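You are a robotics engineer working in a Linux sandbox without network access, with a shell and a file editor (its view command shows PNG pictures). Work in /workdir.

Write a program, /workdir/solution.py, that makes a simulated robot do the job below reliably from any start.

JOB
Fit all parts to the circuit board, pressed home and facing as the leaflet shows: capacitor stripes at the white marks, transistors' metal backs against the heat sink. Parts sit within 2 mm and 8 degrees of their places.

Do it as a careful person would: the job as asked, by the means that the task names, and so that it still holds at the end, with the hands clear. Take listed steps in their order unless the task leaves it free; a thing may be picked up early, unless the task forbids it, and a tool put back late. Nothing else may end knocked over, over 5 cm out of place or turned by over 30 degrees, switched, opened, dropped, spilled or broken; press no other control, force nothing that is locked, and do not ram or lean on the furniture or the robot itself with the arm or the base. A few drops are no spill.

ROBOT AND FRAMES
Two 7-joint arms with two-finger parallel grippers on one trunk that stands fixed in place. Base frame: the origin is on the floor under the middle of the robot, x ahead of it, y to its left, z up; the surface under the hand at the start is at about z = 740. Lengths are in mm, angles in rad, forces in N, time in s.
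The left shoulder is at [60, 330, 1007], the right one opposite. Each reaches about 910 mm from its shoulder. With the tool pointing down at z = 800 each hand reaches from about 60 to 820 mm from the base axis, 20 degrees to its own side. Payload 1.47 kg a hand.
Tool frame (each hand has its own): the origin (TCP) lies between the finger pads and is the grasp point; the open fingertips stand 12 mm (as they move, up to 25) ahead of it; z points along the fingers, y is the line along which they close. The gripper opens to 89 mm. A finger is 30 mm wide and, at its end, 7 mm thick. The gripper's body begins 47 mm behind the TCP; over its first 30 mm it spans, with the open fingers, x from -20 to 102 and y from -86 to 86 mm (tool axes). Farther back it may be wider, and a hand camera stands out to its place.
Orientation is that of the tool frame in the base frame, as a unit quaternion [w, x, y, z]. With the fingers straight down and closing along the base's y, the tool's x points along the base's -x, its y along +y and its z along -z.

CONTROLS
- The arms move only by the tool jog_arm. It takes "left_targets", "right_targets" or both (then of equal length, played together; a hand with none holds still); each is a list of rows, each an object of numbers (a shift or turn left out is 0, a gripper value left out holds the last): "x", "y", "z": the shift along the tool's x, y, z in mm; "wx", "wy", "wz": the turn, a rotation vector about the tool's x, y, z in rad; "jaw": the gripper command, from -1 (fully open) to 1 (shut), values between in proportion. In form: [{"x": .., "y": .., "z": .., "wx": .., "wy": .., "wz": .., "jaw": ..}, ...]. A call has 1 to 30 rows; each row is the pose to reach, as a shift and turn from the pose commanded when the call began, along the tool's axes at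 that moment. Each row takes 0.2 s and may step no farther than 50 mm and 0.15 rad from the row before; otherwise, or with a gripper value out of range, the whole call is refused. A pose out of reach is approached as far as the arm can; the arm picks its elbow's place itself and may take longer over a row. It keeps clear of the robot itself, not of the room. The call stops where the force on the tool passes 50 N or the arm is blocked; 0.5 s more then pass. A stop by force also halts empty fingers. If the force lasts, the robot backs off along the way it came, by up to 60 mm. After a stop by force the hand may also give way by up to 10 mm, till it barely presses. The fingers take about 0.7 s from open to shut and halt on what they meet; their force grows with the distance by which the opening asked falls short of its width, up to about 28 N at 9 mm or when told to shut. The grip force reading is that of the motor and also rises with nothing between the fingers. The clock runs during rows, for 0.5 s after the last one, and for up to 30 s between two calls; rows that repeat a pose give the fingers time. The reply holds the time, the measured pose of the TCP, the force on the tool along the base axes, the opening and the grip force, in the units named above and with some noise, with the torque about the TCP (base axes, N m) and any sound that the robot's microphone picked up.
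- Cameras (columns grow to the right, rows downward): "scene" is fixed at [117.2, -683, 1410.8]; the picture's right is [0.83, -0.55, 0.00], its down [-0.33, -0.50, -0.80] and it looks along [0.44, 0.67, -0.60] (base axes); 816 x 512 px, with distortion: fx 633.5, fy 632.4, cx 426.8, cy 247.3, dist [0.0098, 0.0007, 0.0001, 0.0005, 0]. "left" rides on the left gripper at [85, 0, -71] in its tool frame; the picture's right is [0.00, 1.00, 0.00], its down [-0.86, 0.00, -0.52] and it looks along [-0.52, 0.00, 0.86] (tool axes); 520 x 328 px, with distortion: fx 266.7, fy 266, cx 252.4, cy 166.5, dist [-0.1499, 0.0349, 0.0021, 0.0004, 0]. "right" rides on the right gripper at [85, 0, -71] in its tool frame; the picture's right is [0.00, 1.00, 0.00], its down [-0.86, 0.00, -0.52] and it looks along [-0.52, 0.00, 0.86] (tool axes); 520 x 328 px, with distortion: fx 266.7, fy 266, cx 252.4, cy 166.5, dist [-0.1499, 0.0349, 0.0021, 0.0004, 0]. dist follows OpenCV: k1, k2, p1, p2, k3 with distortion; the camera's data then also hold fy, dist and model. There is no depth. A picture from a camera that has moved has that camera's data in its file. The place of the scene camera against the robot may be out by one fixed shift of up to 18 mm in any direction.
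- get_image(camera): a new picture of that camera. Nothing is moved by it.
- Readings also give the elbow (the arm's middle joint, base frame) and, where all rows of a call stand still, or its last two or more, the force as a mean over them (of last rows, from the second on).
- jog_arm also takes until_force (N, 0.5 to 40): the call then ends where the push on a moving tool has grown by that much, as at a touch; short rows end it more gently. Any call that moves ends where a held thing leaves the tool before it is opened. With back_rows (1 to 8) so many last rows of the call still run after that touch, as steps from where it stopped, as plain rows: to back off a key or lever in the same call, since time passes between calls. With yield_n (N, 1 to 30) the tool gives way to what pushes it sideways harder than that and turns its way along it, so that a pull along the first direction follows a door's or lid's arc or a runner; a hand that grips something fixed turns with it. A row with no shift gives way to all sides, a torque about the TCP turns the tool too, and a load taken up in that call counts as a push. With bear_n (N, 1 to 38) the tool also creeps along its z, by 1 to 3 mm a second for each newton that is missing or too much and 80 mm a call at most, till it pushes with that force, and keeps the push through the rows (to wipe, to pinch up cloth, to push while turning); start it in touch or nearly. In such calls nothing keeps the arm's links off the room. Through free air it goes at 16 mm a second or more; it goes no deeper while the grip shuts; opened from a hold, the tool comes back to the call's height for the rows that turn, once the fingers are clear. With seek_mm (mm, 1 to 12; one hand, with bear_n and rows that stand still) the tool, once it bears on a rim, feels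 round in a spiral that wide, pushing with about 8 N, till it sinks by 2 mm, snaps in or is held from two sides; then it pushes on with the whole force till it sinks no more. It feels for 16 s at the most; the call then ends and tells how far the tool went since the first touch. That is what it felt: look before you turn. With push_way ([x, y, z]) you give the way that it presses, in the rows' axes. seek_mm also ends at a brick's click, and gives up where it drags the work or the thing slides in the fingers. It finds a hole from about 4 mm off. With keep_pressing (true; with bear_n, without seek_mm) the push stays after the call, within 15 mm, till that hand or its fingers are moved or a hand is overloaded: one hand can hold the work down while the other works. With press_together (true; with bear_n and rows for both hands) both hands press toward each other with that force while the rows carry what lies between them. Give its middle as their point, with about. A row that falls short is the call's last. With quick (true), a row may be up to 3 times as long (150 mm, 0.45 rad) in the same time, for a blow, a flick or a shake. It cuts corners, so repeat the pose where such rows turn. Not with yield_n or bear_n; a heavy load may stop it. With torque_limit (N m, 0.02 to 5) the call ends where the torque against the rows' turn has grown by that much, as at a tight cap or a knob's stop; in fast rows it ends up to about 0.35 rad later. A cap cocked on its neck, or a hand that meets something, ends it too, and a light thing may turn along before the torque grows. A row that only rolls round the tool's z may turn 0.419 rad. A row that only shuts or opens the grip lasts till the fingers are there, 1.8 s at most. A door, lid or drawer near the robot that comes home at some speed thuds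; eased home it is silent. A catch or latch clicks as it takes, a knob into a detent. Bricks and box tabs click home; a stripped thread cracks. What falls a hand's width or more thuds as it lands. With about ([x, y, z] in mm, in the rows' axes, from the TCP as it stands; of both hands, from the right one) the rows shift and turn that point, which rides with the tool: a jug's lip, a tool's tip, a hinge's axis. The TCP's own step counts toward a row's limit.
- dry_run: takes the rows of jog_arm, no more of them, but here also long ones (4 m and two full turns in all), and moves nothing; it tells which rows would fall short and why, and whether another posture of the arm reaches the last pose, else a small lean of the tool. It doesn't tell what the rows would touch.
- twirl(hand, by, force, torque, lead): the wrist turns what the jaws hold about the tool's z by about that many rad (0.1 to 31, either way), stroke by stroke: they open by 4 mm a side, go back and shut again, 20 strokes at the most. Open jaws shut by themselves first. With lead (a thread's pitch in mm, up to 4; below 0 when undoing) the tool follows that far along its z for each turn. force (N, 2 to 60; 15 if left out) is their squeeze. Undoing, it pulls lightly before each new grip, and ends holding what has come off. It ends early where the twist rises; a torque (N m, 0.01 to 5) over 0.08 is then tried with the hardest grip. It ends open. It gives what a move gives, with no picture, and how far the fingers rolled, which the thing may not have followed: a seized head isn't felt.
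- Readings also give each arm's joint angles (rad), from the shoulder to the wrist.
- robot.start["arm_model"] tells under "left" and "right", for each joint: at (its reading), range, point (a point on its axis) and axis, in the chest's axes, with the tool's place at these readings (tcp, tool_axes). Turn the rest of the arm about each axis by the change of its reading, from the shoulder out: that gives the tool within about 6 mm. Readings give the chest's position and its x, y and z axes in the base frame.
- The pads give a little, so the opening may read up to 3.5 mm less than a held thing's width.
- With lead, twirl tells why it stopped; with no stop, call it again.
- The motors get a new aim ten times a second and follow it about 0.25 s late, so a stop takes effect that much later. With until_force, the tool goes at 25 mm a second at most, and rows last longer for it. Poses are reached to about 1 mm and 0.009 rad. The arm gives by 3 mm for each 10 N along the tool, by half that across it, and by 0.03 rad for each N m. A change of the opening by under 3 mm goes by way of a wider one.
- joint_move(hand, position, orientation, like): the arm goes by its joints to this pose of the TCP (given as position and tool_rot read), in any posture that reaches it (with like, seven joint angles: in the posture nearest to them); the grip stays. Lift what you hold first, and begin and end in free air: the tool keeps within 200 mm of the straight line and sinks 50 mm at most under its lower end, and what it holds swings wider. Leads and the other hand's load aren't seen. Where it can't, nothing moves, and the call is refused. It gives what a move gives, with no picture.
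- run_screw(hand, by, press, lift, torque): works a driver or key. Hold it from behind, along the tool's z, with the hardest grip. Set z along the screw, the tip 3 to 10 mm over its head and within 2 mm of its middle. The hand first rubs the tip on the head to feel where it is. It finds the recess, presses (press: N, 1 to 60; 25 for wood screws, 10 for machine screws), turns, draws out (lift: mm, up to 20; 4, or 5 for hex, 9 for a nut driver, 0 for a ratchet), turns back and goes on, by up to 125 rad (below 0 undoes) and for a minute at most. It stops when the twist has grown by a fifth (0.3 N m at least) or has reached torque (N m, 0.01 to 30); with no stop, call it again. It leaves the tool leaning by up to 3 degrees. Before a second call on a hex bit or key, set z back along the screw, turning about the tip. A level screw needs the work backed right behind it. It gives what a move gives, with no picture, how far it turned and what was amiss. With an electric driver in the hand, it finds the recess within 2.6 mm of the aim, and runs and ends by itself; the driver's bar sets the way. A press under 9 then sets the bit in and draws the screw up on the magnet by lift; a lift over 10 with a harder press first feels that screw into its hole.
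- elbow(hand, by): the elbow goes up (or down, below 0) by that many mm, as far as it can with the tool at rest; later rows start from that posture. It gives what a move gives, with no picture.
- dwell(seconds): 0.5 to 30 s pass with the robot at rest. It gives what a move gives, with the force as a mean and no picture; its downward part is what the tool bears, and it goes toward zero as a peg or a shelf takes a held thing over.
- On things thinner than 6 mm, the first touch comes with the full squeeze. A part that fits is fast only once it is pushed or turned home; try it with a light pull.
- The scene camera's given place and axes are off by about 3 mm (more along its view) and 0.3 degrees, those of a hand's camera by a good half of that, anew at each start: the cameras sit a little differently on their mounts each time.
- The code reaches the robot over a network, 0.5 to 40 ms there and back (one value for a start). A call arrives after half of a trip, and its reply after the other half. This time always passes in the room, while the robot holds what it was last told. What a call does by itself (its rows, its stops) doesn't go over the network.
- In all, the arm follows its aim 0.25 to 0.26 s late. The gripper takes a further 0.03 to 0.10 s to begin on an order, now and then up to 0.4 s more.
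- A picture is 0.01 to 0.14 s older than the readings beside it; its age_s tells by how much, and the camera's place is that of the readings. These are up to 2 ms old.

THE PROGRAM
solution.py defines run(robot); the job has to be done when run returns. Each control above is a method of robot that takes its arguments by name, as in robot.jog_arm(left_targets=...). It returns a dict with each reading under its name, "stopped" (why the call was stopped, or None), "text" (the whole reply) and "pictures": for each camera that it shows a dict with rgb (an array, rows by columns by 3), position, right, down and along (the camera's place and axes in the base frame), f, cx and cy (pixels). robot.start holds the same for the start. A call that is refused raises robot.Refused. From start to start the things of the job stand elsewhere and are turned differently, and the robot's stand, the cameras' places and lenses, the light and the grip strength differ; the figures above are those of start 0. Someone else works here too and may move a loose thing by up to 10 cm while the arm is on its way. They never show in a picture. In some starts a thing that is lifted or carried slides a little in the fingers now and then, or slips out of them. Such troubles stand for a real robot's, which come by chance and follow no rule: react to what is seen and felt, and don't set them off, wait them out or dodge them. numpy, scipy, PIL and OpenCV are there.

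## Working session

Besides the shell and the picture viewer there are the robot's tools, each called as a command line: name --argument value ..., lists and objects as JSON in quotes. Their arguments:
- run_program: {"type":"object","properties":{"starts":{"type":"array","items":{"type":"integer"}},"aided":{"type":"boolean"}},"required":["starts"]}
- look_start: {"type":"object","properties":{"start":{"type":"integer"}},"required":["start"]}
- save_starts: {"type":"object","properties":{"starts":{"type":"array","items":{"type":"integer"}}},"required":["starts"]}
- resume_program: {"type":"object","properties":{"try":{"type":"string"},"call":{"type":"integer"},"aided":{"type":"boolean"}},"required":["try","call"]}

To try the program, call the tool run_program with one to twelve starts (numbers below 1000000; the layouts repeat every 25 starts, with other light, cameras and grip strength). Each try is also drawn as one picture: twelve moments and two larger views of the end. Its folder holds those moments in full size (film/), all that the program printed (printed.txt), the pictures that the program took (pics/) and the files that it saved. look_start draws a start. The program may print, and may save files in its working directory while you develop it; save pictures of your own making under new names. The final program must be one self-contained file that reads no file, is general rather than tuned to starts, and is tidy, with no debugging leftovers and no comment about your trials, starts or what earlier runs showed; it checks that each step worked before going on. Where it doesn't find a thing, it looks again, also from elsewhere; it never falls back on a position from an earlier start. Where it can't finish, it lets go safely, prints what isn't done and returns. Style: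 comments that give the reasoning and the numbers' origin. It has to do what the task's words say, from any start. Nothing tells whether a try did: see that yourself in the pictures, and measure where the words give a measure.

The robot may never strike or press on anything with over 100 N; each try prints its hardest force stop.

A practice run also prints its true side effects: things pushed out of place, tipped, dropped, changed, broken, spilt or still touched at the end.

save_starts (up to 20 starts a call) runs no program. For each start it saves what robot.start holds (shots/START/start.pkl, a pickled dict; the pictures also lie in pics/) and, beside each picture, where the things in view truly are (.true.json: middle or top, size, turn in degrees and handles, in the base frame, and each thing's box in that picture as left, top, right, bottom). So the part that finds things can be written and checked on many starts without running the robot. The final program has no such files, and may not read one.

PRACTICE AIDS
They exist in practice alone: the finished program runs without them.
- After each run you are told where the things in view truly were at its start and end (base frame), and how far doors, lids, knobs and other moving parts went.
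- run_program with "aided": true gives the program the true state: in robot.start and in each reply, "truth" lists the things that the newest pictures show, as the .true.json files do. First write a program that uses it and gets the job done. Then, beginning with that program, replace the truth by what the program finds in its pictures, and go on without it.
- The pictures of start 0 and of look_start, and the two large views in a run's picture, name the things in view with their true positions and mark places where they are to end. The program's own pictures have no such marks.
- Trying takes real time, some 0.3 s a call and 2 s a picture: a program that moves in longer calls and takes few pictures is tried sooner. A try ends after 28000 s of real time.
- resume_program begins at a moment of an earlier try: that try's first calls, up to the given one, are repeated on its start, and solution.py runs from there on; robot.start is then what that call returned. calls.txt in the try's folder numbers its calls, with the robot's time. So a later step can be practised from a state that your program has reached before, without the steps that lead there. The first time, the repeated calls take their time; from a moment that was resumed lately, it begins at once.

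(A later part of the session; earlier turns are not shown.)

```bash
cd /workdir; wc -l src/*.py dev/*.py; nproc; free -g; cat src/m0*.py src/m1*.py
```

```text
   168 src/m0_geometry.py
    64 src/m1_bench.py
   236 src/m2_parts.py
   179 src/m3_picture.py
   386 src/m4_fit.py
   323 src/m5_arm.py
   145 src/m6_cell.py
   238 src/m7_plan.py
   308 src/m8_job.py
    49 dev/ba0.py
    22 dev/ba1.py
    31 dev/ba2.py
    75 dev/base0.py
     5 dev/build.py
    30 dev/cam0.py
    11 dev/crops.py
    43 dev/ds.py
    11 dev/ed.py
    32 dev/gt.py
    21 dev/ins.py
    31 dev/kin0.py
    54 dev/learn.py
    10 dev/lg.py
  2047 dev/lib.py
    11 dev/mont.py
    20 dev/pnp0.py
    12 dev/res.py
    34 dev/rp.py
    23 dev/sock.py
    10 dev/t1.py
    13 dev/t10.py
    24 dev/t2.py
    14 dev/t3.py
    33 dev/t4.py
    11 dev/t5.py
    15 dev/t6.py
    11 dev/t7.py
     9 dev/t8.py
    17 dev/t9.py
    17 dev/t_conf.py
    21 dev/t_dbg.py
    23 dev/t_fit.py
    63 dev/t_mock.py
    15 dev/t_np.py
     8 dev/t_np2.py
    40 dev/t_plan.py
    17 dev/t_ref.py
    10 dev/t_sh.py
     9 dev/t_sh2.py
    29 dev/t_srch.py
    18 dev/t_sur.py
    42 dev/x_collect.py
   117 dev/x_dev.py
    36 dev/x_mot.py
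    20 dev/x_mot2.py
    17 dev/x_room.py
  5278 total
2
               total        used        free      shared  buff/cache   available
Mem:               3           0           3           0           0           3
Swap:              0           0           0
"""Fits the fourteen loose parts to the controller board, in the leaflet's order.

Each arm first calibrates its camera on the board's solder rings; from then on all is
reckoned in the board's frame (origin in the middle of its top face, x away from the
robot, y to the left, z up; mm and rad). Parts are found by fitting solid models to
several pictures. A part is picked up, measured in the fingers by the other hand's
camera, passed to the other hand if it is held the wrong way for fitting, pressed home
and looked at once more. Sizes and colours were measured in the hand cameras' pictures.
"""
import contextlib
import copy
import functools
import itertools

import cv2
import numpy as np
from scipy.sparse.csgraph import dijkstra
from scipy.spatial.transform import Rotation

cv2.setNumThreads(1)
inv = np.linalg.inv
norm = np.linalg.norm
rad = np.radians
X, Y, Z = np.eye(3)
DOWN = np.diag([-1.0, 1.0, -1.0])  # the tool's axes with the fingers straight down
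RANDOM = np.random.default_rng(0)


class Setback(Exception):
    """A step did not work; the part has to be looked for again."""


class NoWay(Setback):
    """An arm can't get to a pose. Nothing was touched, so another pose may be tried."""


# ---------------------------------------------------------------- geometry

def unit(v):
    v = np.asarray(v, float)
    return v / (norm(v, axis=-1, keepdims=True) + 1e-12)


def cross(a, b):
    """np.cross along the last axis, without its overhead."""
    return a[..., [1, 2, 0]] * b[..., [2, 0, 1]] - a[..., [2, 0, 1]] * b[..., [1, 2, 0]]


def turn(vector):
    """Rotation matrices from rotation vectors."""
    vector = np.array(vector, float)
    return Rotation.from_rotvec(vector.reshape(-1, 3)).as_matrix().reshape(vector.shape + (3,))


def angle(R):
    """By how much rotation matrices (or poses) turn."""
    return np.arccos(np.clip((R[..., 0, 0] + R[..., 1, 1] + R[..., 2, 2] - 1) / 2, -1, 1))


def pose(R=np.eye(3), p=(0, 0, 0)):
    """4 x 4 poses from rotations and positions; either may be a stack."""
    R, p = np.asarray(R, float), np.asarray(p, float)
    T = np.zeros(np.broadcast_shapes(R.shape[:-2], p.shape[:-1]) + (4, 4))
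    T[..., :3, :3], T[..., :3, 3], T[..., 3, 3] = R, p, 1
    return T


def shift(p):
    return pose(p=p)


def apply(T, points):
    """Points of a pose's own frame, in the frame that the pose is given in."""
    points = np.asarray(points, float)
    place = T[..., :3, 3] if points.ndim == 1 else T[..., None, :3, 3]
    return points @ T[..., :3, :3].swapaxes(-1, -2) + place


def facing(z, x):
    """The rotation with this z axis and an x axis as near to x as can be."""
    z = unit(z)
    y = unit(np.cross(z, x))
    return np.stack([np.cross(y, z), y, z], -1)


def compass(azimuth, elevation=0.0):
    azimuth, elevation = np.broadcast_arrays(azimuth, elevation)
    flat = np.cos(elevation)
    return np.stack([flat * np.cos(azimuth), flat * np.sin(azimuth), np.sin(elevation)], -1)


def box(x, y, z, stuff=0):
    """A box from its three ranges: a pose whose last row holds half sizes and a material."""
    ends = np.array([x, y, z], float)
    b = shift(ends.mean(1))
    b[3] = *abs(ends[:, 1] - ends[:, 0]) / 2, stuff
    return b


def placed(T, boxes):
    """Boxes moved by a pose, or by each of a stack of poses."""
    out = np.empty(np.broadcast_shapes(T.shape[:-2] + (1, 4, 4), boxes.shape))
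    out[..., :3, :] = T[..., None, :3, :3] @ boxes[..., :3, :]
    out[..., :3, 3] += T[..., None, :3, 3]
    out[..., 3, :] = boxes[..., 3, :]
    return out


def gaps(A, B, far=30.0):
    """For each set of boxes in the stack A, its least gap to the boxes B (up to far).

    B is one set or a stack like A. The gap is the widest one along the fifteen
    separating axes: never more than the true distance, and below 0 on overlap.
    """
    most = max(1, 100000 // max(1, A.shape[1] * B.shape[-3] + 10))
    if len(A) > most:  # in portions, to keep the memory small
        return np.concatenate([gaps(A[k:k + most], B if B.ndim == 3 else B[k:k + most], far)
                               for k in range(0, len(A), most)])
    least = np.full(len(A), float(far))
    span_a, span_b = ((abs(S[..., :3, :3]) @ S[..., 3, :3, None])[..., 0] for S in (A, B))
    near = True
    for k in range(3):
        apart = abs(A[..., :, None, k, 3] - B[..., None, :, k, 3])
        near = near & (apart - span_a[..., :, None, k] - span_b[..., None, :, k] < far)
    n, i, j = np.nonzero(near)
    a, b = A[n, i], B[j] if B.ndim == 3 else B[n, j]
    C = a[:, :3, :3].swapaxes(1, 2) @ b[:, :3, :3]
    t = (b[:, None, :3, 3] - a[:, None, :3, 3]) @ a[:, :3, :3]
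    own, other = np.broadcast_to(np.eye(3), C.shape), C.swapaxes(1, 2)
    crossed = unit(np.cross(own[:, :, None], other[:, None]).reshape(-1, 9, 3) + 1e-7)
    axes = np.concatenate([own, other, crossed], 1)
    wide = (abs(axes @ t.swapaxes(1, 2)) - abs(axes) @ a[:, 3, :3, None]
            - abs(axes @ C) @ b[:, 3, :3, None])
    np.minimum.at(least, n, wide.max((1, 2)))
    return least


def cast(eye, rays, boxes):
    """How far unit rays from eye go till they meet a box (10 m at most), and that box's material."""
    rays, depth, stuff = np.float32(rays.T), np.full(len(rays), 1e4, np.float32), np.zeros(len(rays), int)
    for b in np.float32(boxes):
        to, reach = b[:3, 3] - np.float32(eye), norm(b[3, :3])
        k = np.flatnonzero(to @ rays > (np.sqrt(to @ to - reach ** 2) if to @ to > reach ** 2 else -np.inf))
        if len(k):
            slope = 1 / (b[:3, :3].T @ rays[:, k] + 1e-9)
            middle, half = (to @ b[:3, :3])[:, None] * slope, b[3, :3, None] * abs(slope)
            enter, leave = (middle - half).max(0), (middle + half).min(0)
            hit = (enter < leave) & (enter > 0) & (enter < depth[k])
            depth[k[hit]], stuff[k[hit]] = enter[hit], b[3, 3]
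    return depth, stuff


def gauss_newton(residuals, x, rounds=4):
    for _ in range(rounds):
        r = residuals(x)
        J = np.array([(residuals(x + 1e-3 * e) - r) / 1e-3 for e in np.eye(len(x))]).T
        x = x - np.linalg.lstsq(J, r, rcond=None)[0]
    return x


def spread_out(features, cost, count, taken=(), enough=1.0):
    """Indices of cheap candidates whose features differ from each other's and from those taken."""
    chosen, taken = [], list(taken)
    for _ in range(min(count, len(cost))):
        apart = np.min([norm(features - t, axis=1) for t in taken] + [np.full(len(cost), enough)], 0)
        chosen.append(int(np.argmax(apart - 0.25 * cost)))
        taken.append(features[chosen[-1]])
    return chosen


# ---------------------------------------------------------------- the bench

(UNKNOWN, WOOD, MAT, FOAM, PCB, STEEL, BLACK, METAL, WHITE, BLUE, GREEN, RED, YELLOW, ORANGE,
 COPPER, GOLD, FINS, PRINT, PIN, FINGER) = range(20)

TABLE_HEIGHT = 740.0  # in the base frame, from the task
TABLE, MAT_TOP, FOAM_TOP = -30.0, -19.0, -7.0  # heights against the board's top face
FOAM_PADS = [np.array([-10.0, y, FOAM_TOP]) for y in (248, -248)]

BENCH = np.array([
    box((-235, 600), (-900, 900), (-90, TABLE), WOOD),
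    box((-205, 135), (-360, 360), (-40, MAT_TOP - 0.5), WOOD),  # the tray under the mat
    box((-195, 125), (-350, 350), (-40, MAT_TOP), MAT),
    box((-115, 95), (153, 343), (-40, FOAM_TOP), FOAM),
    box((-115, 95), (-343, -153), (-40, FOAM_TOP), FOAM),
    box((-80, 80), (-124, 124), (-40, -0.1), STEEL),  # the fixture
    box((-65, 65), (-105, 105), (-40, 0), PCB),
    box((-33, 31), (102, 122), (-40, 6), STEEL),  # its clamps
    box((-33, 31), (-122, -102), (-40, 6), STEEL),
    box((-18, 14), (-98, -66), (-5, 10.5), STEEL),  # the relay's socket
    box((-55.5, -44.5), (-18, 22), (-5, 8.5), WHITE),  # the card's slot
    box((-56.5, -43.5), (-60.5, -27.5), (-5, 10.5), ORANGE),  # the fuse holders
    box((-56.5, -43.5), (-99.5, -66.5), (-5, 10.5), YELLOW)])

ROOM = np.array([
    box((-1500, 600), (625, 700), (-90, 900)), box((430, 600), (-900, 700), (-90, 900)),  # walls
    box((-1500, -440), (575, 700), (200, 900)),  # the hooks of the pegboard beside the left elbow
    box((-350, 600), (-1500, -760), (-90, 280))])  # the things on the next bench

LOOSE_LAYER = box((-235, 300), (-560, 560), (TABLE, 22))[None]  # where a part may be that has not been seen

# The solder rings (x, y, outer radius): heat sink, transistors, capacitors, choke, terminals.
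RINGS = np.array([(52, y, 3.0) for y in (64, -64)]
                 + [(38.35, y + d, 2.1) for y in (54, 18, -18, -54) for d in (5.45, 0, -5.45)]
                 + [(-2, y + d, 2.2) for y in (80, 40, 0) for d in (5, -5)]
                 + [(-2, -40 + d, 2.3) for d in (8, -8)]
                 + [(-52, y + d, 2.3) for y in (84, 48) for d in (6.5, -6.5)])
RING_POINTS = RINGS * [1, 1, 0]

# The leaflet is a sheet 420 wide that leans back by 30 degrees from its foot.
LEAFLET_LEAN = turn(rad(30) * Y)
LEAFLET = np.concatenate([placed(pose(LEAFLET_LEAN), box((0, 5), (-210, 210), (0, 310), WHITE)[None]),
                          box((0, 190), (-210, 210), (0, 2), WHITE)[None]])


def height_map():
    """The bench's height at each whole mm, from -500 to 500 both ways."""
    heights = np.full((1001, 1001), TABLE, np.float32)
    for b in BENCH[1:]:
        (i0, j0), (i1, j1) = (np.int32(500 + b[:2, 3] + s * b[3, :2]) for s in (-1, 1))
        heights[i0:i1, j0:j1] = np.maximum(heights[i0:i1, j0:j1], b[2, 3] + b[3, 2])
    return cv2.erode(heights, np.ones((5, 5), np.uint8))  # steps are known to 2 mm only


HEIGHTS = height_map()
RIMS = cv2.dilate(HEIGHTS, np.ones((19, 19), np.uint8))  # the highest within 7 mm


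def support(points, heights=HEIGHTS):
    """The height of the bench under these points."""
    at = np.clip(points[..., :2] + 500, 0, 1000).astype(int)
    return heights[at[..., 0], at[..., 1]]
```

```bash
cd /workdir; cat src/m2*.py src/m3*.py
```

```text
# ---------------------------------------------------------------- the parts
# A part's frame has its origin where it meets the board (or its socket), and the board's
# axes when it faces as the leaflet shows.

class Prism:
    """A convex outline (anticlockwise, in the two axes after axis) drawn out along axis."""

    def __init__(self, outline, axis, span, stuff, edges=True):
        self.stuff = stuff
        low, high = (np.roll(np.c_[np.full(len(outline), s), outline], axis, 1) for s in span)
        n = len(outline)
        self.corners = np.r_[low, high]
        self.faces = [np.array([low[k - 1], low[k], high[k], high[k - 1]]) for k in range(n)] + [low[::-1], high]
        self.normals = np.array([unit(np.cross(f[1] - f[0], f[2] - f[1])) for f in self.faces])
        self.offsets = np.array([f[0] @ m for f, m in zip(self.faces, self.normals)])
        m = self.normals
        self.edges = [e for k in range(n) for e in ((low[k - 1], low[k], m[k], m[n]),
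                                                    (high[k - 1], high[k], m[k], m[n + 1]),
                                                    (low[k], high[k], m[k], m[(k + 1) % n])) if edges]

    def depth(self, points):
        """How deep points lie inside."""
        return (self.offsets - points @ self.normals.T).min(-1)


def block(x, y, z, stuff, edges=True):
    return Prism([(x[0], y[0]), (x[1], y[0]), (x[1], y[1]), (x[0], y[1])], 2, z, stuff, edges)


def rod(centre, radius, axis, span, stuff, sides=24):
    return Prism(centre + radius * compass(np.arange(sides) * 2 * np.pi / sides)[:, :2], axis, span, stuff)


def about(middle, size):
    return middle - size / 2, middle + size / 2


def pins(ys, length, thick=1.1, wide=1.1, top=0):
    return [block(about(0, thick), about(y, wide), (-length, top), PIN) for y in ys]


def even_fractions(n):
    """n points spread evenly over the unit square (the R2 sequence)."""
    return (0.5 + np.arange(n)[:, None] * [0.7548776662, 0.5698402910]) % 1


AROUND = compass(2.399963 * np.arange(200), np.arcsin(np.linspace(-0.995, 0.995, 200)))  # even directions
CUBE_TURNS = Rotation.create_group("O").as_matrix()
HALF_TURNS = np.array([np.eye(3), turn(np.pi * X), turn(np.pi * Y), turn(np.pi * Z)])


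class Kind:
    """A kind of part: its looks, its bulk, where the pads may take it and where it belongs.

    boxes: its bulk. holds: (closing axis, width, box that the pads may press on, extra cost).
    lookalikes: turns about its middle that leave the outline much the same.
    either_way: it may also be fitted turned by half a turn.
    """

    def __init__(self, name, prisms, boxes, holds, homes, lookalikes, either_way=False, spacing=1.0):
        self.name, self.prisms, self.boxes, self.holds = name, prisms, np.array(boxes), holds
        self.homes = [shift(p) for p in homes]
        self.round = len(holds) > 6  # the pads may take it from any side
        self.ways = [np.eye(4), pose(turn(np.pi * Z))] if either_way else [np.eye(4)]
        self.corners = np.concatenate([p.corners for p in prisms])
        self.pin_length, self.height = -self.corners[:, 2].min(), self.corners[:, 2].max()
        self.middle = self.boxes[0, :3, 3]
        self.radius = norm(self.corners - self.middle, axis=1).max()
        self.lookalikes = shift(self.middle) @ pose(lookalikes) @ shift(-self.middle)
        self.materials = sorted({p.stuff for p in prisms})
        self.sample_faces(spacing)
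        self.sample_edges(1.3 * spacing)
        self.main = np.bincount(self.layers, self.areas).argmax()  # the material that shows most
        self.boxes[:, 3, 3] = self.stuff = self.materials[self.main]

    def buried(self, points, own, depth):
        return np.any([p.depth(points) > depth for p in self.prisms if p is not own], 0)

    def sample_faces(self, spacing):
        """Points spread over the outer surface, and a few of them for quick searches."""
        rows = []
        for prism in self.prisms:
            for face, normal in zip(prism.faces, prism.normals):
                a, b = face[1:-1] - face[0], face[2:] - face[0]
                areas = np.cumsum(norm(np.cross(a, b), axis=1)) / 2
                n = int(np.ceil(areas[-1] / spacing ** 2))
                k = np.searchsorted(areas, (np.arange(n) + 0.5) / n * areas[-1])
                f = even_fractions(n)
                f = np.where(f.sum(1, keepdims=True) > 1, 1 - f, f)
                points = face[0] + f[:, :1] * a[k] + f[:, 1:] * b[k]
                points = points[~self.buried(points + 0.02 * normal, prism, 0)]
                rest = *normal, areas[-1] / n, self.materials.index(prism.stuff)
                rows.append(np.c_[points, np.tile(rest, (len(points), 1))])
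        rows = np.concatenate(rows)
        self.points, self.normals, self.areas, self.layers = rows[:, :3], rows[:, 3:6], rows[:, 6], rows[:, 7].astype(int)
        # Pins and marks tell which way a part faces, so they get more than their share of weight and points.
        self.areas *= np.clip((np.bincount(self.layers, self.areas) / self.areas.sum()) ** -0.5 / 2.5, 1, 5)[self.layers]
        density = np.bincount(self.layers, self.areas)[self.layers] ** -0.5
        total = np.cumsum(self.areas * density)
        self.few = np.searchsorted(total, (np.arange(400) + 0.5) / 400 * total[-1])
        self.few_areas = np.float32([np.maximum(self.normals[self.few] @ d, 0) * total[-1] / 400 / density[self.few]
                                     * ~self.hidden(self.points[self.few], 200 * d) for d in AROUND])

    def sample_edges(self, spacing):
        """Points on the edges: place, direction, the two faces' normals and the length they stand for."""
        rows = []
        for prism in (p for p in self.prisms if p.edges):
            own = []
            for a, b, m1, m2 in prism.edges:
                n = int(np.ceil(norm(b - a) / spacing))
                own += [np.r_[a + (k + 0.5) / n * (b - a), unit(b - a), m1, m2, norm(b - a) / n]
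                        for k in range(n) if norm(b - a) > 0.7]
            own = np.array(own)
            # An edge that runs over another prism is buried just outside both of its faces.
            sunk = self.buried(own[:, :3] + 0.1 * (own[:, 6:9] + own[:, 9:12]), prism, 0)
            rows.append(own[~sunk])
        self.edges = np.concatenate(rows)

    def hidden(self, points, eye):
        """Which of its points the part itself hides from an eye (all in its own frame)."""
        hidden = np.zeros(len(points), bool)
        for prism in (p for p in self.prisms if np.ptp(p.corners, axis=0).min() > 1.2):
            start = prism.normals @ points.T - prism.offsets[:, None] + 0.15
            end = (prism.normals @ eye - prism.offsets + 0.15)[:, None]
            t = start / (start - end + 1e-9)
            enter = np.where(start > 0, np.where(end < 0, t, 2), 0).max(0)
            hidden |= enter < np.where((start <= 0) & (end > 0), t, 1).min(0)
        return hidden


def hold(axis, x, y, z, extra=0.0):
    bulk = box(x, y, z)
    return np.eye(3)[axis], 2 * bulk[3, axis], bulk, extra


def transistor():
    body = (-2.5, 2.5), (-8, 8), (5, 26)
    prisms = [block(*body, BLACK), block((2, 2.6), (-6.8, 6.8), (6.5, 24.5), METAL)] + pins((-5.45, 0, 5.45), 7, 0.6, 1.2, 5)
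    return Kind("transistor", prisms, [box(*body), box((-0.5, 0.5), (-6, 6), (-7, 5))], [hold(0, *body), hold(1, *body, 0.5)],
                [(38.35, y, 0) for y in (54, 18, -18, -54)], HALF_TURNS, spacing=0.7)


def heat_sink():
    body = (-9.7, 9.7), (-74.7, 74.7), (0, 37.6)
    fins = block((-6, 9.75), (-72.7, 72.7), (-0.05, 37.65), FINS, edges=False)
    return Kind("heat sink", [block(*body, GOLD), fins] + pins((-64, 64), 8, 2.6, 2.6),
                [box(*body)] + [box((-1.5, 1.5), about(y, 3), (-8, 0)) for y in (-64, 64)],
                [hold(0, *body), hold(2, *body)], [(52, 0, 0)], HALF_TURNS, spacing=2.0)


def capacitor():
    stripe = 12.6 * compass(rad(np.linspace(57, 123, 5)))[:, :2]
    prisms = [rod((0, 0), 12.5, 2, (0, 32), BLUE), rod((0, 0), 10.3, 2, (31.5, 32.1), WHITE),
              Prism(stripe, 2, (1.5, 31), WHITE), block((-4.3, 4.3), (8, 12.5), (31.5, 32.3), WHITE)] + pins((-5, 5), 6)
    # Three slabs stand for the round can.
    slabs = [placed(pose(turn(rad(a) * Z)), box((-12.5, 12.5), (-6, 6), (0, 32))[None])[0] for a in (0, 60, 120)]
    holds = [(compass(a), 25, placed(pose(turn(a * Z)), box((-12.5, 12.5), (-1, 1), (1, 31))[None])[0], 0)
             for a in rad(np.arange(0, 180, 15))]
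    spins = turn(rad(np.arange(0, 360, 20))[:, None] * Z)
    return Kind("capacitor", prisms, slabs + [box((-0.7, 0.7), (-5.7, 5.7), (-6, 0))], holds,
                [(-2, y, 0) for y in (80, 40, 0)], np.r_[spins, turn(np.pi * X) @ spins])


def relay():
    body = (-13.7, 13.7), (-13.7, 13.7), (0, 24.5)
    blades = [block(about(8, 0.8), about(0, 6.3), (-9.5, 0), PIN)] + [
        block(about(x, 6.3), about(y, 0.8), (-9.5, 0), PIN) for x, y in ((-1.2, 8.5), (-1.2, -8.5), (-7.5, 0))]
    text = [block((0.8, 4.6), (-7.5, 7.5), (24, 24.55), PRINT, False), block((-4.6, -0.8), (-10.5, 10.5), (24, 24.55), PRINT, False)]
    return Kind("relay", [block(*body, BLACK)] + blades + text, [box(*body), box((-11, 8.5), (-9, 9), (-9.5, 0))],
                [hold(0, *body), hold(1, *body), hold(2, (-9, 8), (-8, 8), (-9.5, 24.5), 4)], [(-2, -82, 10.5)], CUBE_TURNS)


def choke():
    foot = (-8, 8), (-13, 13), (0, 2.5)
    prisms = [rod((0, 15.7), 12.6, 0, (-5, 5), COPPER),
              block(*foot, BLACK)] + pins((-8, 8), 6, 1.3, 1.3)
    ring = [placed(pose(turn(rad(a) * X), 15.7 * Z), box((-6.5, 6.5), (-13, 13), (-6.2, 6.2))[None])[0] for a in (0, 60, 120)]
    holds = [hold(0, (-6.3, 6.3), (-8, 8), (8, 25.5)), hold(1, (-5, 5), (-13, 13), (0, 17))]
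    return Kind("choke", prisms, ring + [box(*foot), box((-0.7, 0.7), (-8.7, 8.7), (-6, 0))], holds,
                [(-2, -40, 0)], turn(rad(np.arange(0, 360, 30))[:, None] * X), either_way=True)


def terminal():
    body = (-7, 7), (-13, 13), (0, 18)
    prisms = ([Prism([(0, -7), (11, -7), (18, -4), (18, 7), (0, 7)], 1, (-13, 13), GREEN)] + pins((-6.5, 6.5), 6, 1.2, 1.2)
              + [block((-7.1, -6.5), about(y, 7), (2.5, 9.5), BLACK) for y in (-6.5, 6.5)]
              + [rod((1.5, y), 3, 2, (17.5, 19), METAL, 12) for y in (-6.5, 6.5)])
    holds = [hold(0, (-7, 7), (-13, 13), (0, 11)), hold(1, (-6, 7), (-13, 13), (0, 18)), hold(2, (-1, 1), (-7, 7), (-6, 19), 5)]
    return Kind("terminal", prisms, [box(*body), box((-0.7, 0.7), (-7.2, 7.2), (-6, 0))], holds,
                [(-52, y, 0) for y in (84, 48)], CUBE_TURNS[abs(CUBE_TURNS[:, 1, 1]) > 0.5])


def fuse(name, stuff, y):
    body = (-4.3, 4.3), (-14.5, 14.5), (0, 21)
    prisms = ([block((-3.6, 3.6), (-14.5, 14.5), (0, 18), stuff), block((-4.4, 4.4), (-14.5, 14.5), (18, 21), stuff)]
              + pins((-8.25, 8.25), 9, 0.8, 8))
    return Kind(name, prisms, [box(*body), box((-0.5, 0.5), (-12.3, 12.3), (-9, 0))],
                [hold(0, *body), hold(1, *body), hold(2, (-0.5, 0.5), (-12, 12), (-9, 21), 4)],
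                [(-50, y, 10.5)], CUBE_TURNS[CUBE_TURNS[:, 0, 0] > 0.5], either_way=True)


def logic_card():
    sheet = (-0.8, 0.8), (-18, 18), (0, 26)
    header, chip = ((-2.5, 2.5), (-17, 17), (0, 3)), ((-3.3, -0.5), (-7, 7), (7, 19))
    tabs = [block((-0.8, 0.8), y, (-7, 0), METAL) for y in ((-15, -6.2), (-1.1, 15))]
    return Kind("logic card", [block(*sheet, RED), block(*header, BLACK), block(*chip, BLACK)] + tabs,
                [box(*sheet), box(*header), box(*chip), box((-0.8, 0.8), (-15, 15), (-7, 0))],
                [hold(0, *sheet), hold(1, *sheet, 0.5)], [(-50, 2, 8.5)], HALF_TURNS)


def kinds_in_order():
    """The kinds of parts in the order of the leaflet's steps."""
    return [transistor(), heat_sink(), capacitor(), relay(), choke(), terminal(),
            fuse("yellow fuse", YELLOW, -83), fuse("orange fuse", ORANGE, -44), logic_card()]


class Part:
    """One part, where it was last seen."""

    def __init__(self, kind, T):
        self.kind, self.pose = kind, T
        self.home = None  # its place on the board, once it is fitted
        self.failed_grasps = []

    @property
    def fitted(self):
        return self.home is not None

    @property
    def middle(self):
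        return apply(self.pose, self.kind.middle)

    def boxes(self):
        return placed(self.pose, self.kind.boxes)


# ---------------------------------------------------------------- pictures

class Picture:
    """A hand camera's picture, with the hands as they stood when it was taken."""

    def __init__(self, shot, arm):
        self.arm, self.shot, self.rgb = arm, shot, shot["rgb"]
        axes = Rotation.from_matrix(np.c_[shot["right"], shot["down"], shot["along"]])
        self.reported = pose(axes.as_matrix(), shot["position"])
        self.hands = np.concatenate([placed(arm.tool, hand_boxes(arm.width)[:FINGER_BOXES]),
                                     placed(arm.other.tool, hand_boxes(arm.other.width))])

    @property
    def eye(self):
        return inv(self.arm.base) @ self.reported @ self.arm.mount

    def project(self, points, eye=None):
        """Pixels of points, by OpenCV's lens model; far outside for what is out of view."""
        eye = self.eye if eye is None else eye
        c = (points - eye[:3, 3]) @ eye[:3, :3]
        depth = np.maximum(c[..., 2], 1e-3)
        x, y = c[..., 0] / depth, c[..., 1] / depth
        r = np.minimum(x * x + y * y, 3)
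        s = self.shot
        k1, k2, p1, p2, k3 = s["dist"]
        g = 1 + r * (k1 + r * (k2 + r * k3))
        u = s["cx"] + s["f"] * (x * g + 2 * p1 * x * y + p2 * (r + 2 * x * x))
        v = s["cy"] + s["fy"] * (y * g + p1 * (r + 2 * y * y) + 2 * p2 * x * y)
        return np.where(r[..., None] < 3, np.stack([u, v], -1), -1000)

    def sample(self, points, how=cv2.INTER_CUBIC):
        """The colours at a grid of points, and which of the points are in the picture."""
        at = self.project(points).astype(np.float32)
        inside = ((at > 1) & (at < np.array(self.rgb.shape[1::-1]) - 2)).all(-1)
        return cv2.remap(self.rgb, at, None, how, borderMode=cv2.BORDER_REPLICATE), inside

    def in_sight(self, points, boxes=()):
        """Which points are in the picture and hidden neither by a hand nor by these boxes."""
        flat, eye = points.reshape(-1, 3), self.eye[:3, 3]
        depth, _ = cast(eye, unit(flat - eye), [*self.hands, *boxes])
        at = self.project(flat)
        inside = ((at > 1) & (at < np.array(self.rgb.shape[1::-1]) - 2)).all(-1)
        return (inside & (depth > norm(flat - eye, axis=1))).reshape(points.shape[:-1])


def level_grid(centre, xs, ys):
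    """Points of a level plane: rows go along y, columns along x."""
    return np.asarray(centre, float) + xs[None, :, None] * X + ys[:, None, None] * Y


def colour_features(rgb):
    """Log brightness, and the logs of red and blue against green, which shade leaves alone.

    The 10 grey levels added keep the grain of dark pixels from looking like colour.
    """
    log = np.log(np.asarray(rgb, np.float32) + 10)
    return np.stack([log.mean(-1), log[..., 0] - log[..., 1], log[..., 2] - log[..., 1]], -1)


def rough_board_poses(picture):
    """Poses of the green patches that have the bare board's size, 130 x 210, nearest first."""
    xs, ys = np.arange(200, 1000, 2.0), np.arange(-500, 500, 2.0)
    rgb, inside = picture.sample(level_grid((0, 0, 0), xs, ys), cv2.INTER_LINEAR)
    f = colour_features(rgb)
    green = (inside & (f[..., 1] < -0.15) & (f[..., 2] < -0.04)).astype(np.uint8)
    green = cv2.morphologyEx(green, cv2.MORPH_CLOSE, np.ones((3, 3), np.uint8))
    green = cv2.morphologyEx(green, cv2.MORPH_OPEN, np.ones((3, 3), np.uint8))
    found = []
    for outline in cv2.findContours(green, cv2.RETR_EXTERNAL, cv2.CHAIN_APPROX_SIMPLE)[0]:
        (i, j), sides, degrees = cv2.minAreaRect(outline)
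        if abs(2 * np.sort(sides) - [130, 210]).max() < 30:
            yaw = rad((degrees + 45) % 90 - 45)
            found.append(pose(turn(yaw * Z), (xs[0] + 2 * i, ys[0] + 2 * j, 0)))
    return sorted(found, key=lambda T: T[0, 3])


def ring_pattern_shift(picture, reach=16):
    """Where the pattern of all rings lies against its expected place, to half a mm."""
    steps = np.arange(-115, 115, 0.5)
    grey = picture.sample(level_grid((0, 0, 0), steps, steps))[0][..., ::2].mean(2).astype(np.uint8)
    bright = np.clip(grey.astype(np.float32) - cv2.medianBlur(grey, 21), 0, 40)
    pattern = np.zeros_like(bright)
    for x, y, r in RINGS:
        d = np.hypot(steps[None] - x, steps[:, None] - y) / r
        pattern += np.select([d < 0.5, d < 1, d < 1.4], [-1, 1, -0.5]).astype(np.float32)
    m = 2 * reach
    i, j = cv2.minMaxLoc(cv2.matchTemplate(bright, pattern[m:-m, m:-m], cv2.TM_CCORR))[3]
    return np.array([i - m, j - m, 0]) / 2


def find_rings(picture, offset, reach):
    """Indices and pixels of the rings that are seen within reach of their expected places."""
    step, indices, pixels = 0.125, [], []
    for k in np.flatnonzero(picture.in_sight(RING_POINTS + offset)):
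        r, centre = RINGS[k, 2], RING_POINTS[k] + offset
        near, wide = np.arange(-r - 0.5, r + 0.51, step), np.arange(-r - 0.5 - reach, r + 0.51 + reach, step)
        d = np.hypot(*np.meshgrid(near, near))
        ring = cv2.GaussianBlur((0.25 + 0.75 * (d < r) - (d < r / 2)).astype(np.float32), (0, 0), 0.3 / step)
        grey = picture.sample(level_grid(centre, wide, wide))[0][..., ::2].mean(2, dtype=np.float32)
        match = cv2.matchTemplate(grey, ring, cv2.TM_CCOEFF_NORMED)
        _, best, _, (i, j) = cv2.minMaxLoc(match)
        if best > 0.65 and 0 < min(i, j) and max(i, j) < len(match) - 1:
            di, dj = ((a - c) / (2 * (a + c - 2 * best) - 1e-9)
                      for a, _, c in (match[j, i - 1:i + 2], match[j - 1:j + 2, i]))
            indices.append(k)
            pixels.append(picture.project(centre + np.array([i + di, j + dj, 0]) * step - reach * (X + Y)))
    return np.array(indices, int), np.array(pixels).reshape(-1, 2)


def calibrate(arm, pictures):
    """Fits the camera's place on its mount and the board's pose to the rings in the pictures.

    Returns the number of pictures that agree with the result. Angles are scaled by the
    200 mm viewing distance, so that all ten unknowns are in mm. A roll of the camera looks
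    much like a turn of the board; by the task it is under 0.2 degrees, so it is held small.
    """
    base, stiffness = arm.base, np.repeat([0.05, 0.4, 2.0], [4, 3, 3])

    def poses(x):
        return base @ pose(turn(x[3] / 200 * Z), x[:3]), pose(turn(x[7:] / 200), x[4:7])

    def errors(x):
        b, m = poses(x)
        return [p.project(RING_POINTS[k], inv(b) @ p.reported @ m) - at for p, k, at in seen]

    def residuals(x):
        return np.r_[np.concatenate(errors(x)).ravel() * weights, stiffness * x]

    x, seen = np.zeros(10), []
    for reach in (2.0, 1.5):
        seen = [(p, *find_rings(p, ring_pattern_shift(p) if reach == 2 else 0, reach)) for p in pictures]
        seen = [s for s in seen if len(s[1]) >= 6]
        if not seen:
            return 0
        weights = 1.0
        for _ in range(4):
            x = gauss_newton(residuals, x, 2)
            weights = 1 / np.hypot(1, np.concatenate(errors(x)).ravel() / 0.5)
        arm.set_frames(*poses(x))
    return sum(np.median(norm(e, axis=1)) < 0.8 for e in errors(x))


def find_leaflet(pictures):
    """The pose of the leaflet's foot: pale paper just inside its outline, wood just outside."""
    foot, side = np.linspace(-200, 200, 21), np.linspace(15, 120, 8)
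    inner = [(0, y, 5) for y in foot] + [(0, s * 205, z) for s in (1, -1) for z in side]
    outer = [(0, y, -6) for y in foot] + [(0, s * 217, z) for s in (1, -1) for z in side]
    points = np.array(inner + outer) @ LEAFLET_LEAN.T
    signs = np.repeat([1.0, -1.0], len(inner))
    maps = []
    for p in pictures:
        f = colour_features(cv2.blur(p.rgb, (3, 3)))
        paper = np.clip((0.3 - abs(f[..., 1]) - abs(f[..., 2])) / 0.1, -1, 1)
        maps.append(paper * (f[..., 0] > np.median(f[..., 0]) - 0.6))  # the dark fingers say nothing

    def poses(x):
        return pose(turn(x[:, 2:] / 200 * Z), np.c_[x[:, :2], np.full(len(x), TABLE)])

    def score(x):
        at = apply(poses(x), points)
        return sum(cv2.remap(m, p.project(at).astype(np.float32), None, cv2.INTER_LINEAR) @ signs
                   for p, m in zip(pictures, maps))

    x = RANDOM.uniform((140, -300, -70), (400, 300, 70), (4000, 3))
    for spread in (25, 12, 6, 3, 1.5):
        best = x[np.argsort(-score(x))[:30]]
        x = np.r_[best, np.repeat(best, 15, 0) + RANDOM.normal(0, spread, (450, 3)) * (0.5, 2, 0.7)]
    scores = score(x)
    return poses(x)[scores.argmax()], scores.max() / len(points)


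def colour_balance(pictures):
    """How a camera's colours are off, from the pink foam pads, which are large and plain."""
    steps = np.arange(-80, 81, 10.0)
    points = np.concatenate([level_grid(pad, steps, steps) for pad in FOAM_PADS])
    pink = np.concatenate([p.sample(points)[0][p.in_sight(points)] for p in pictures])
    return np.median(colour_features(pink), 0) - (5.05, 0.34, 0.05)
```

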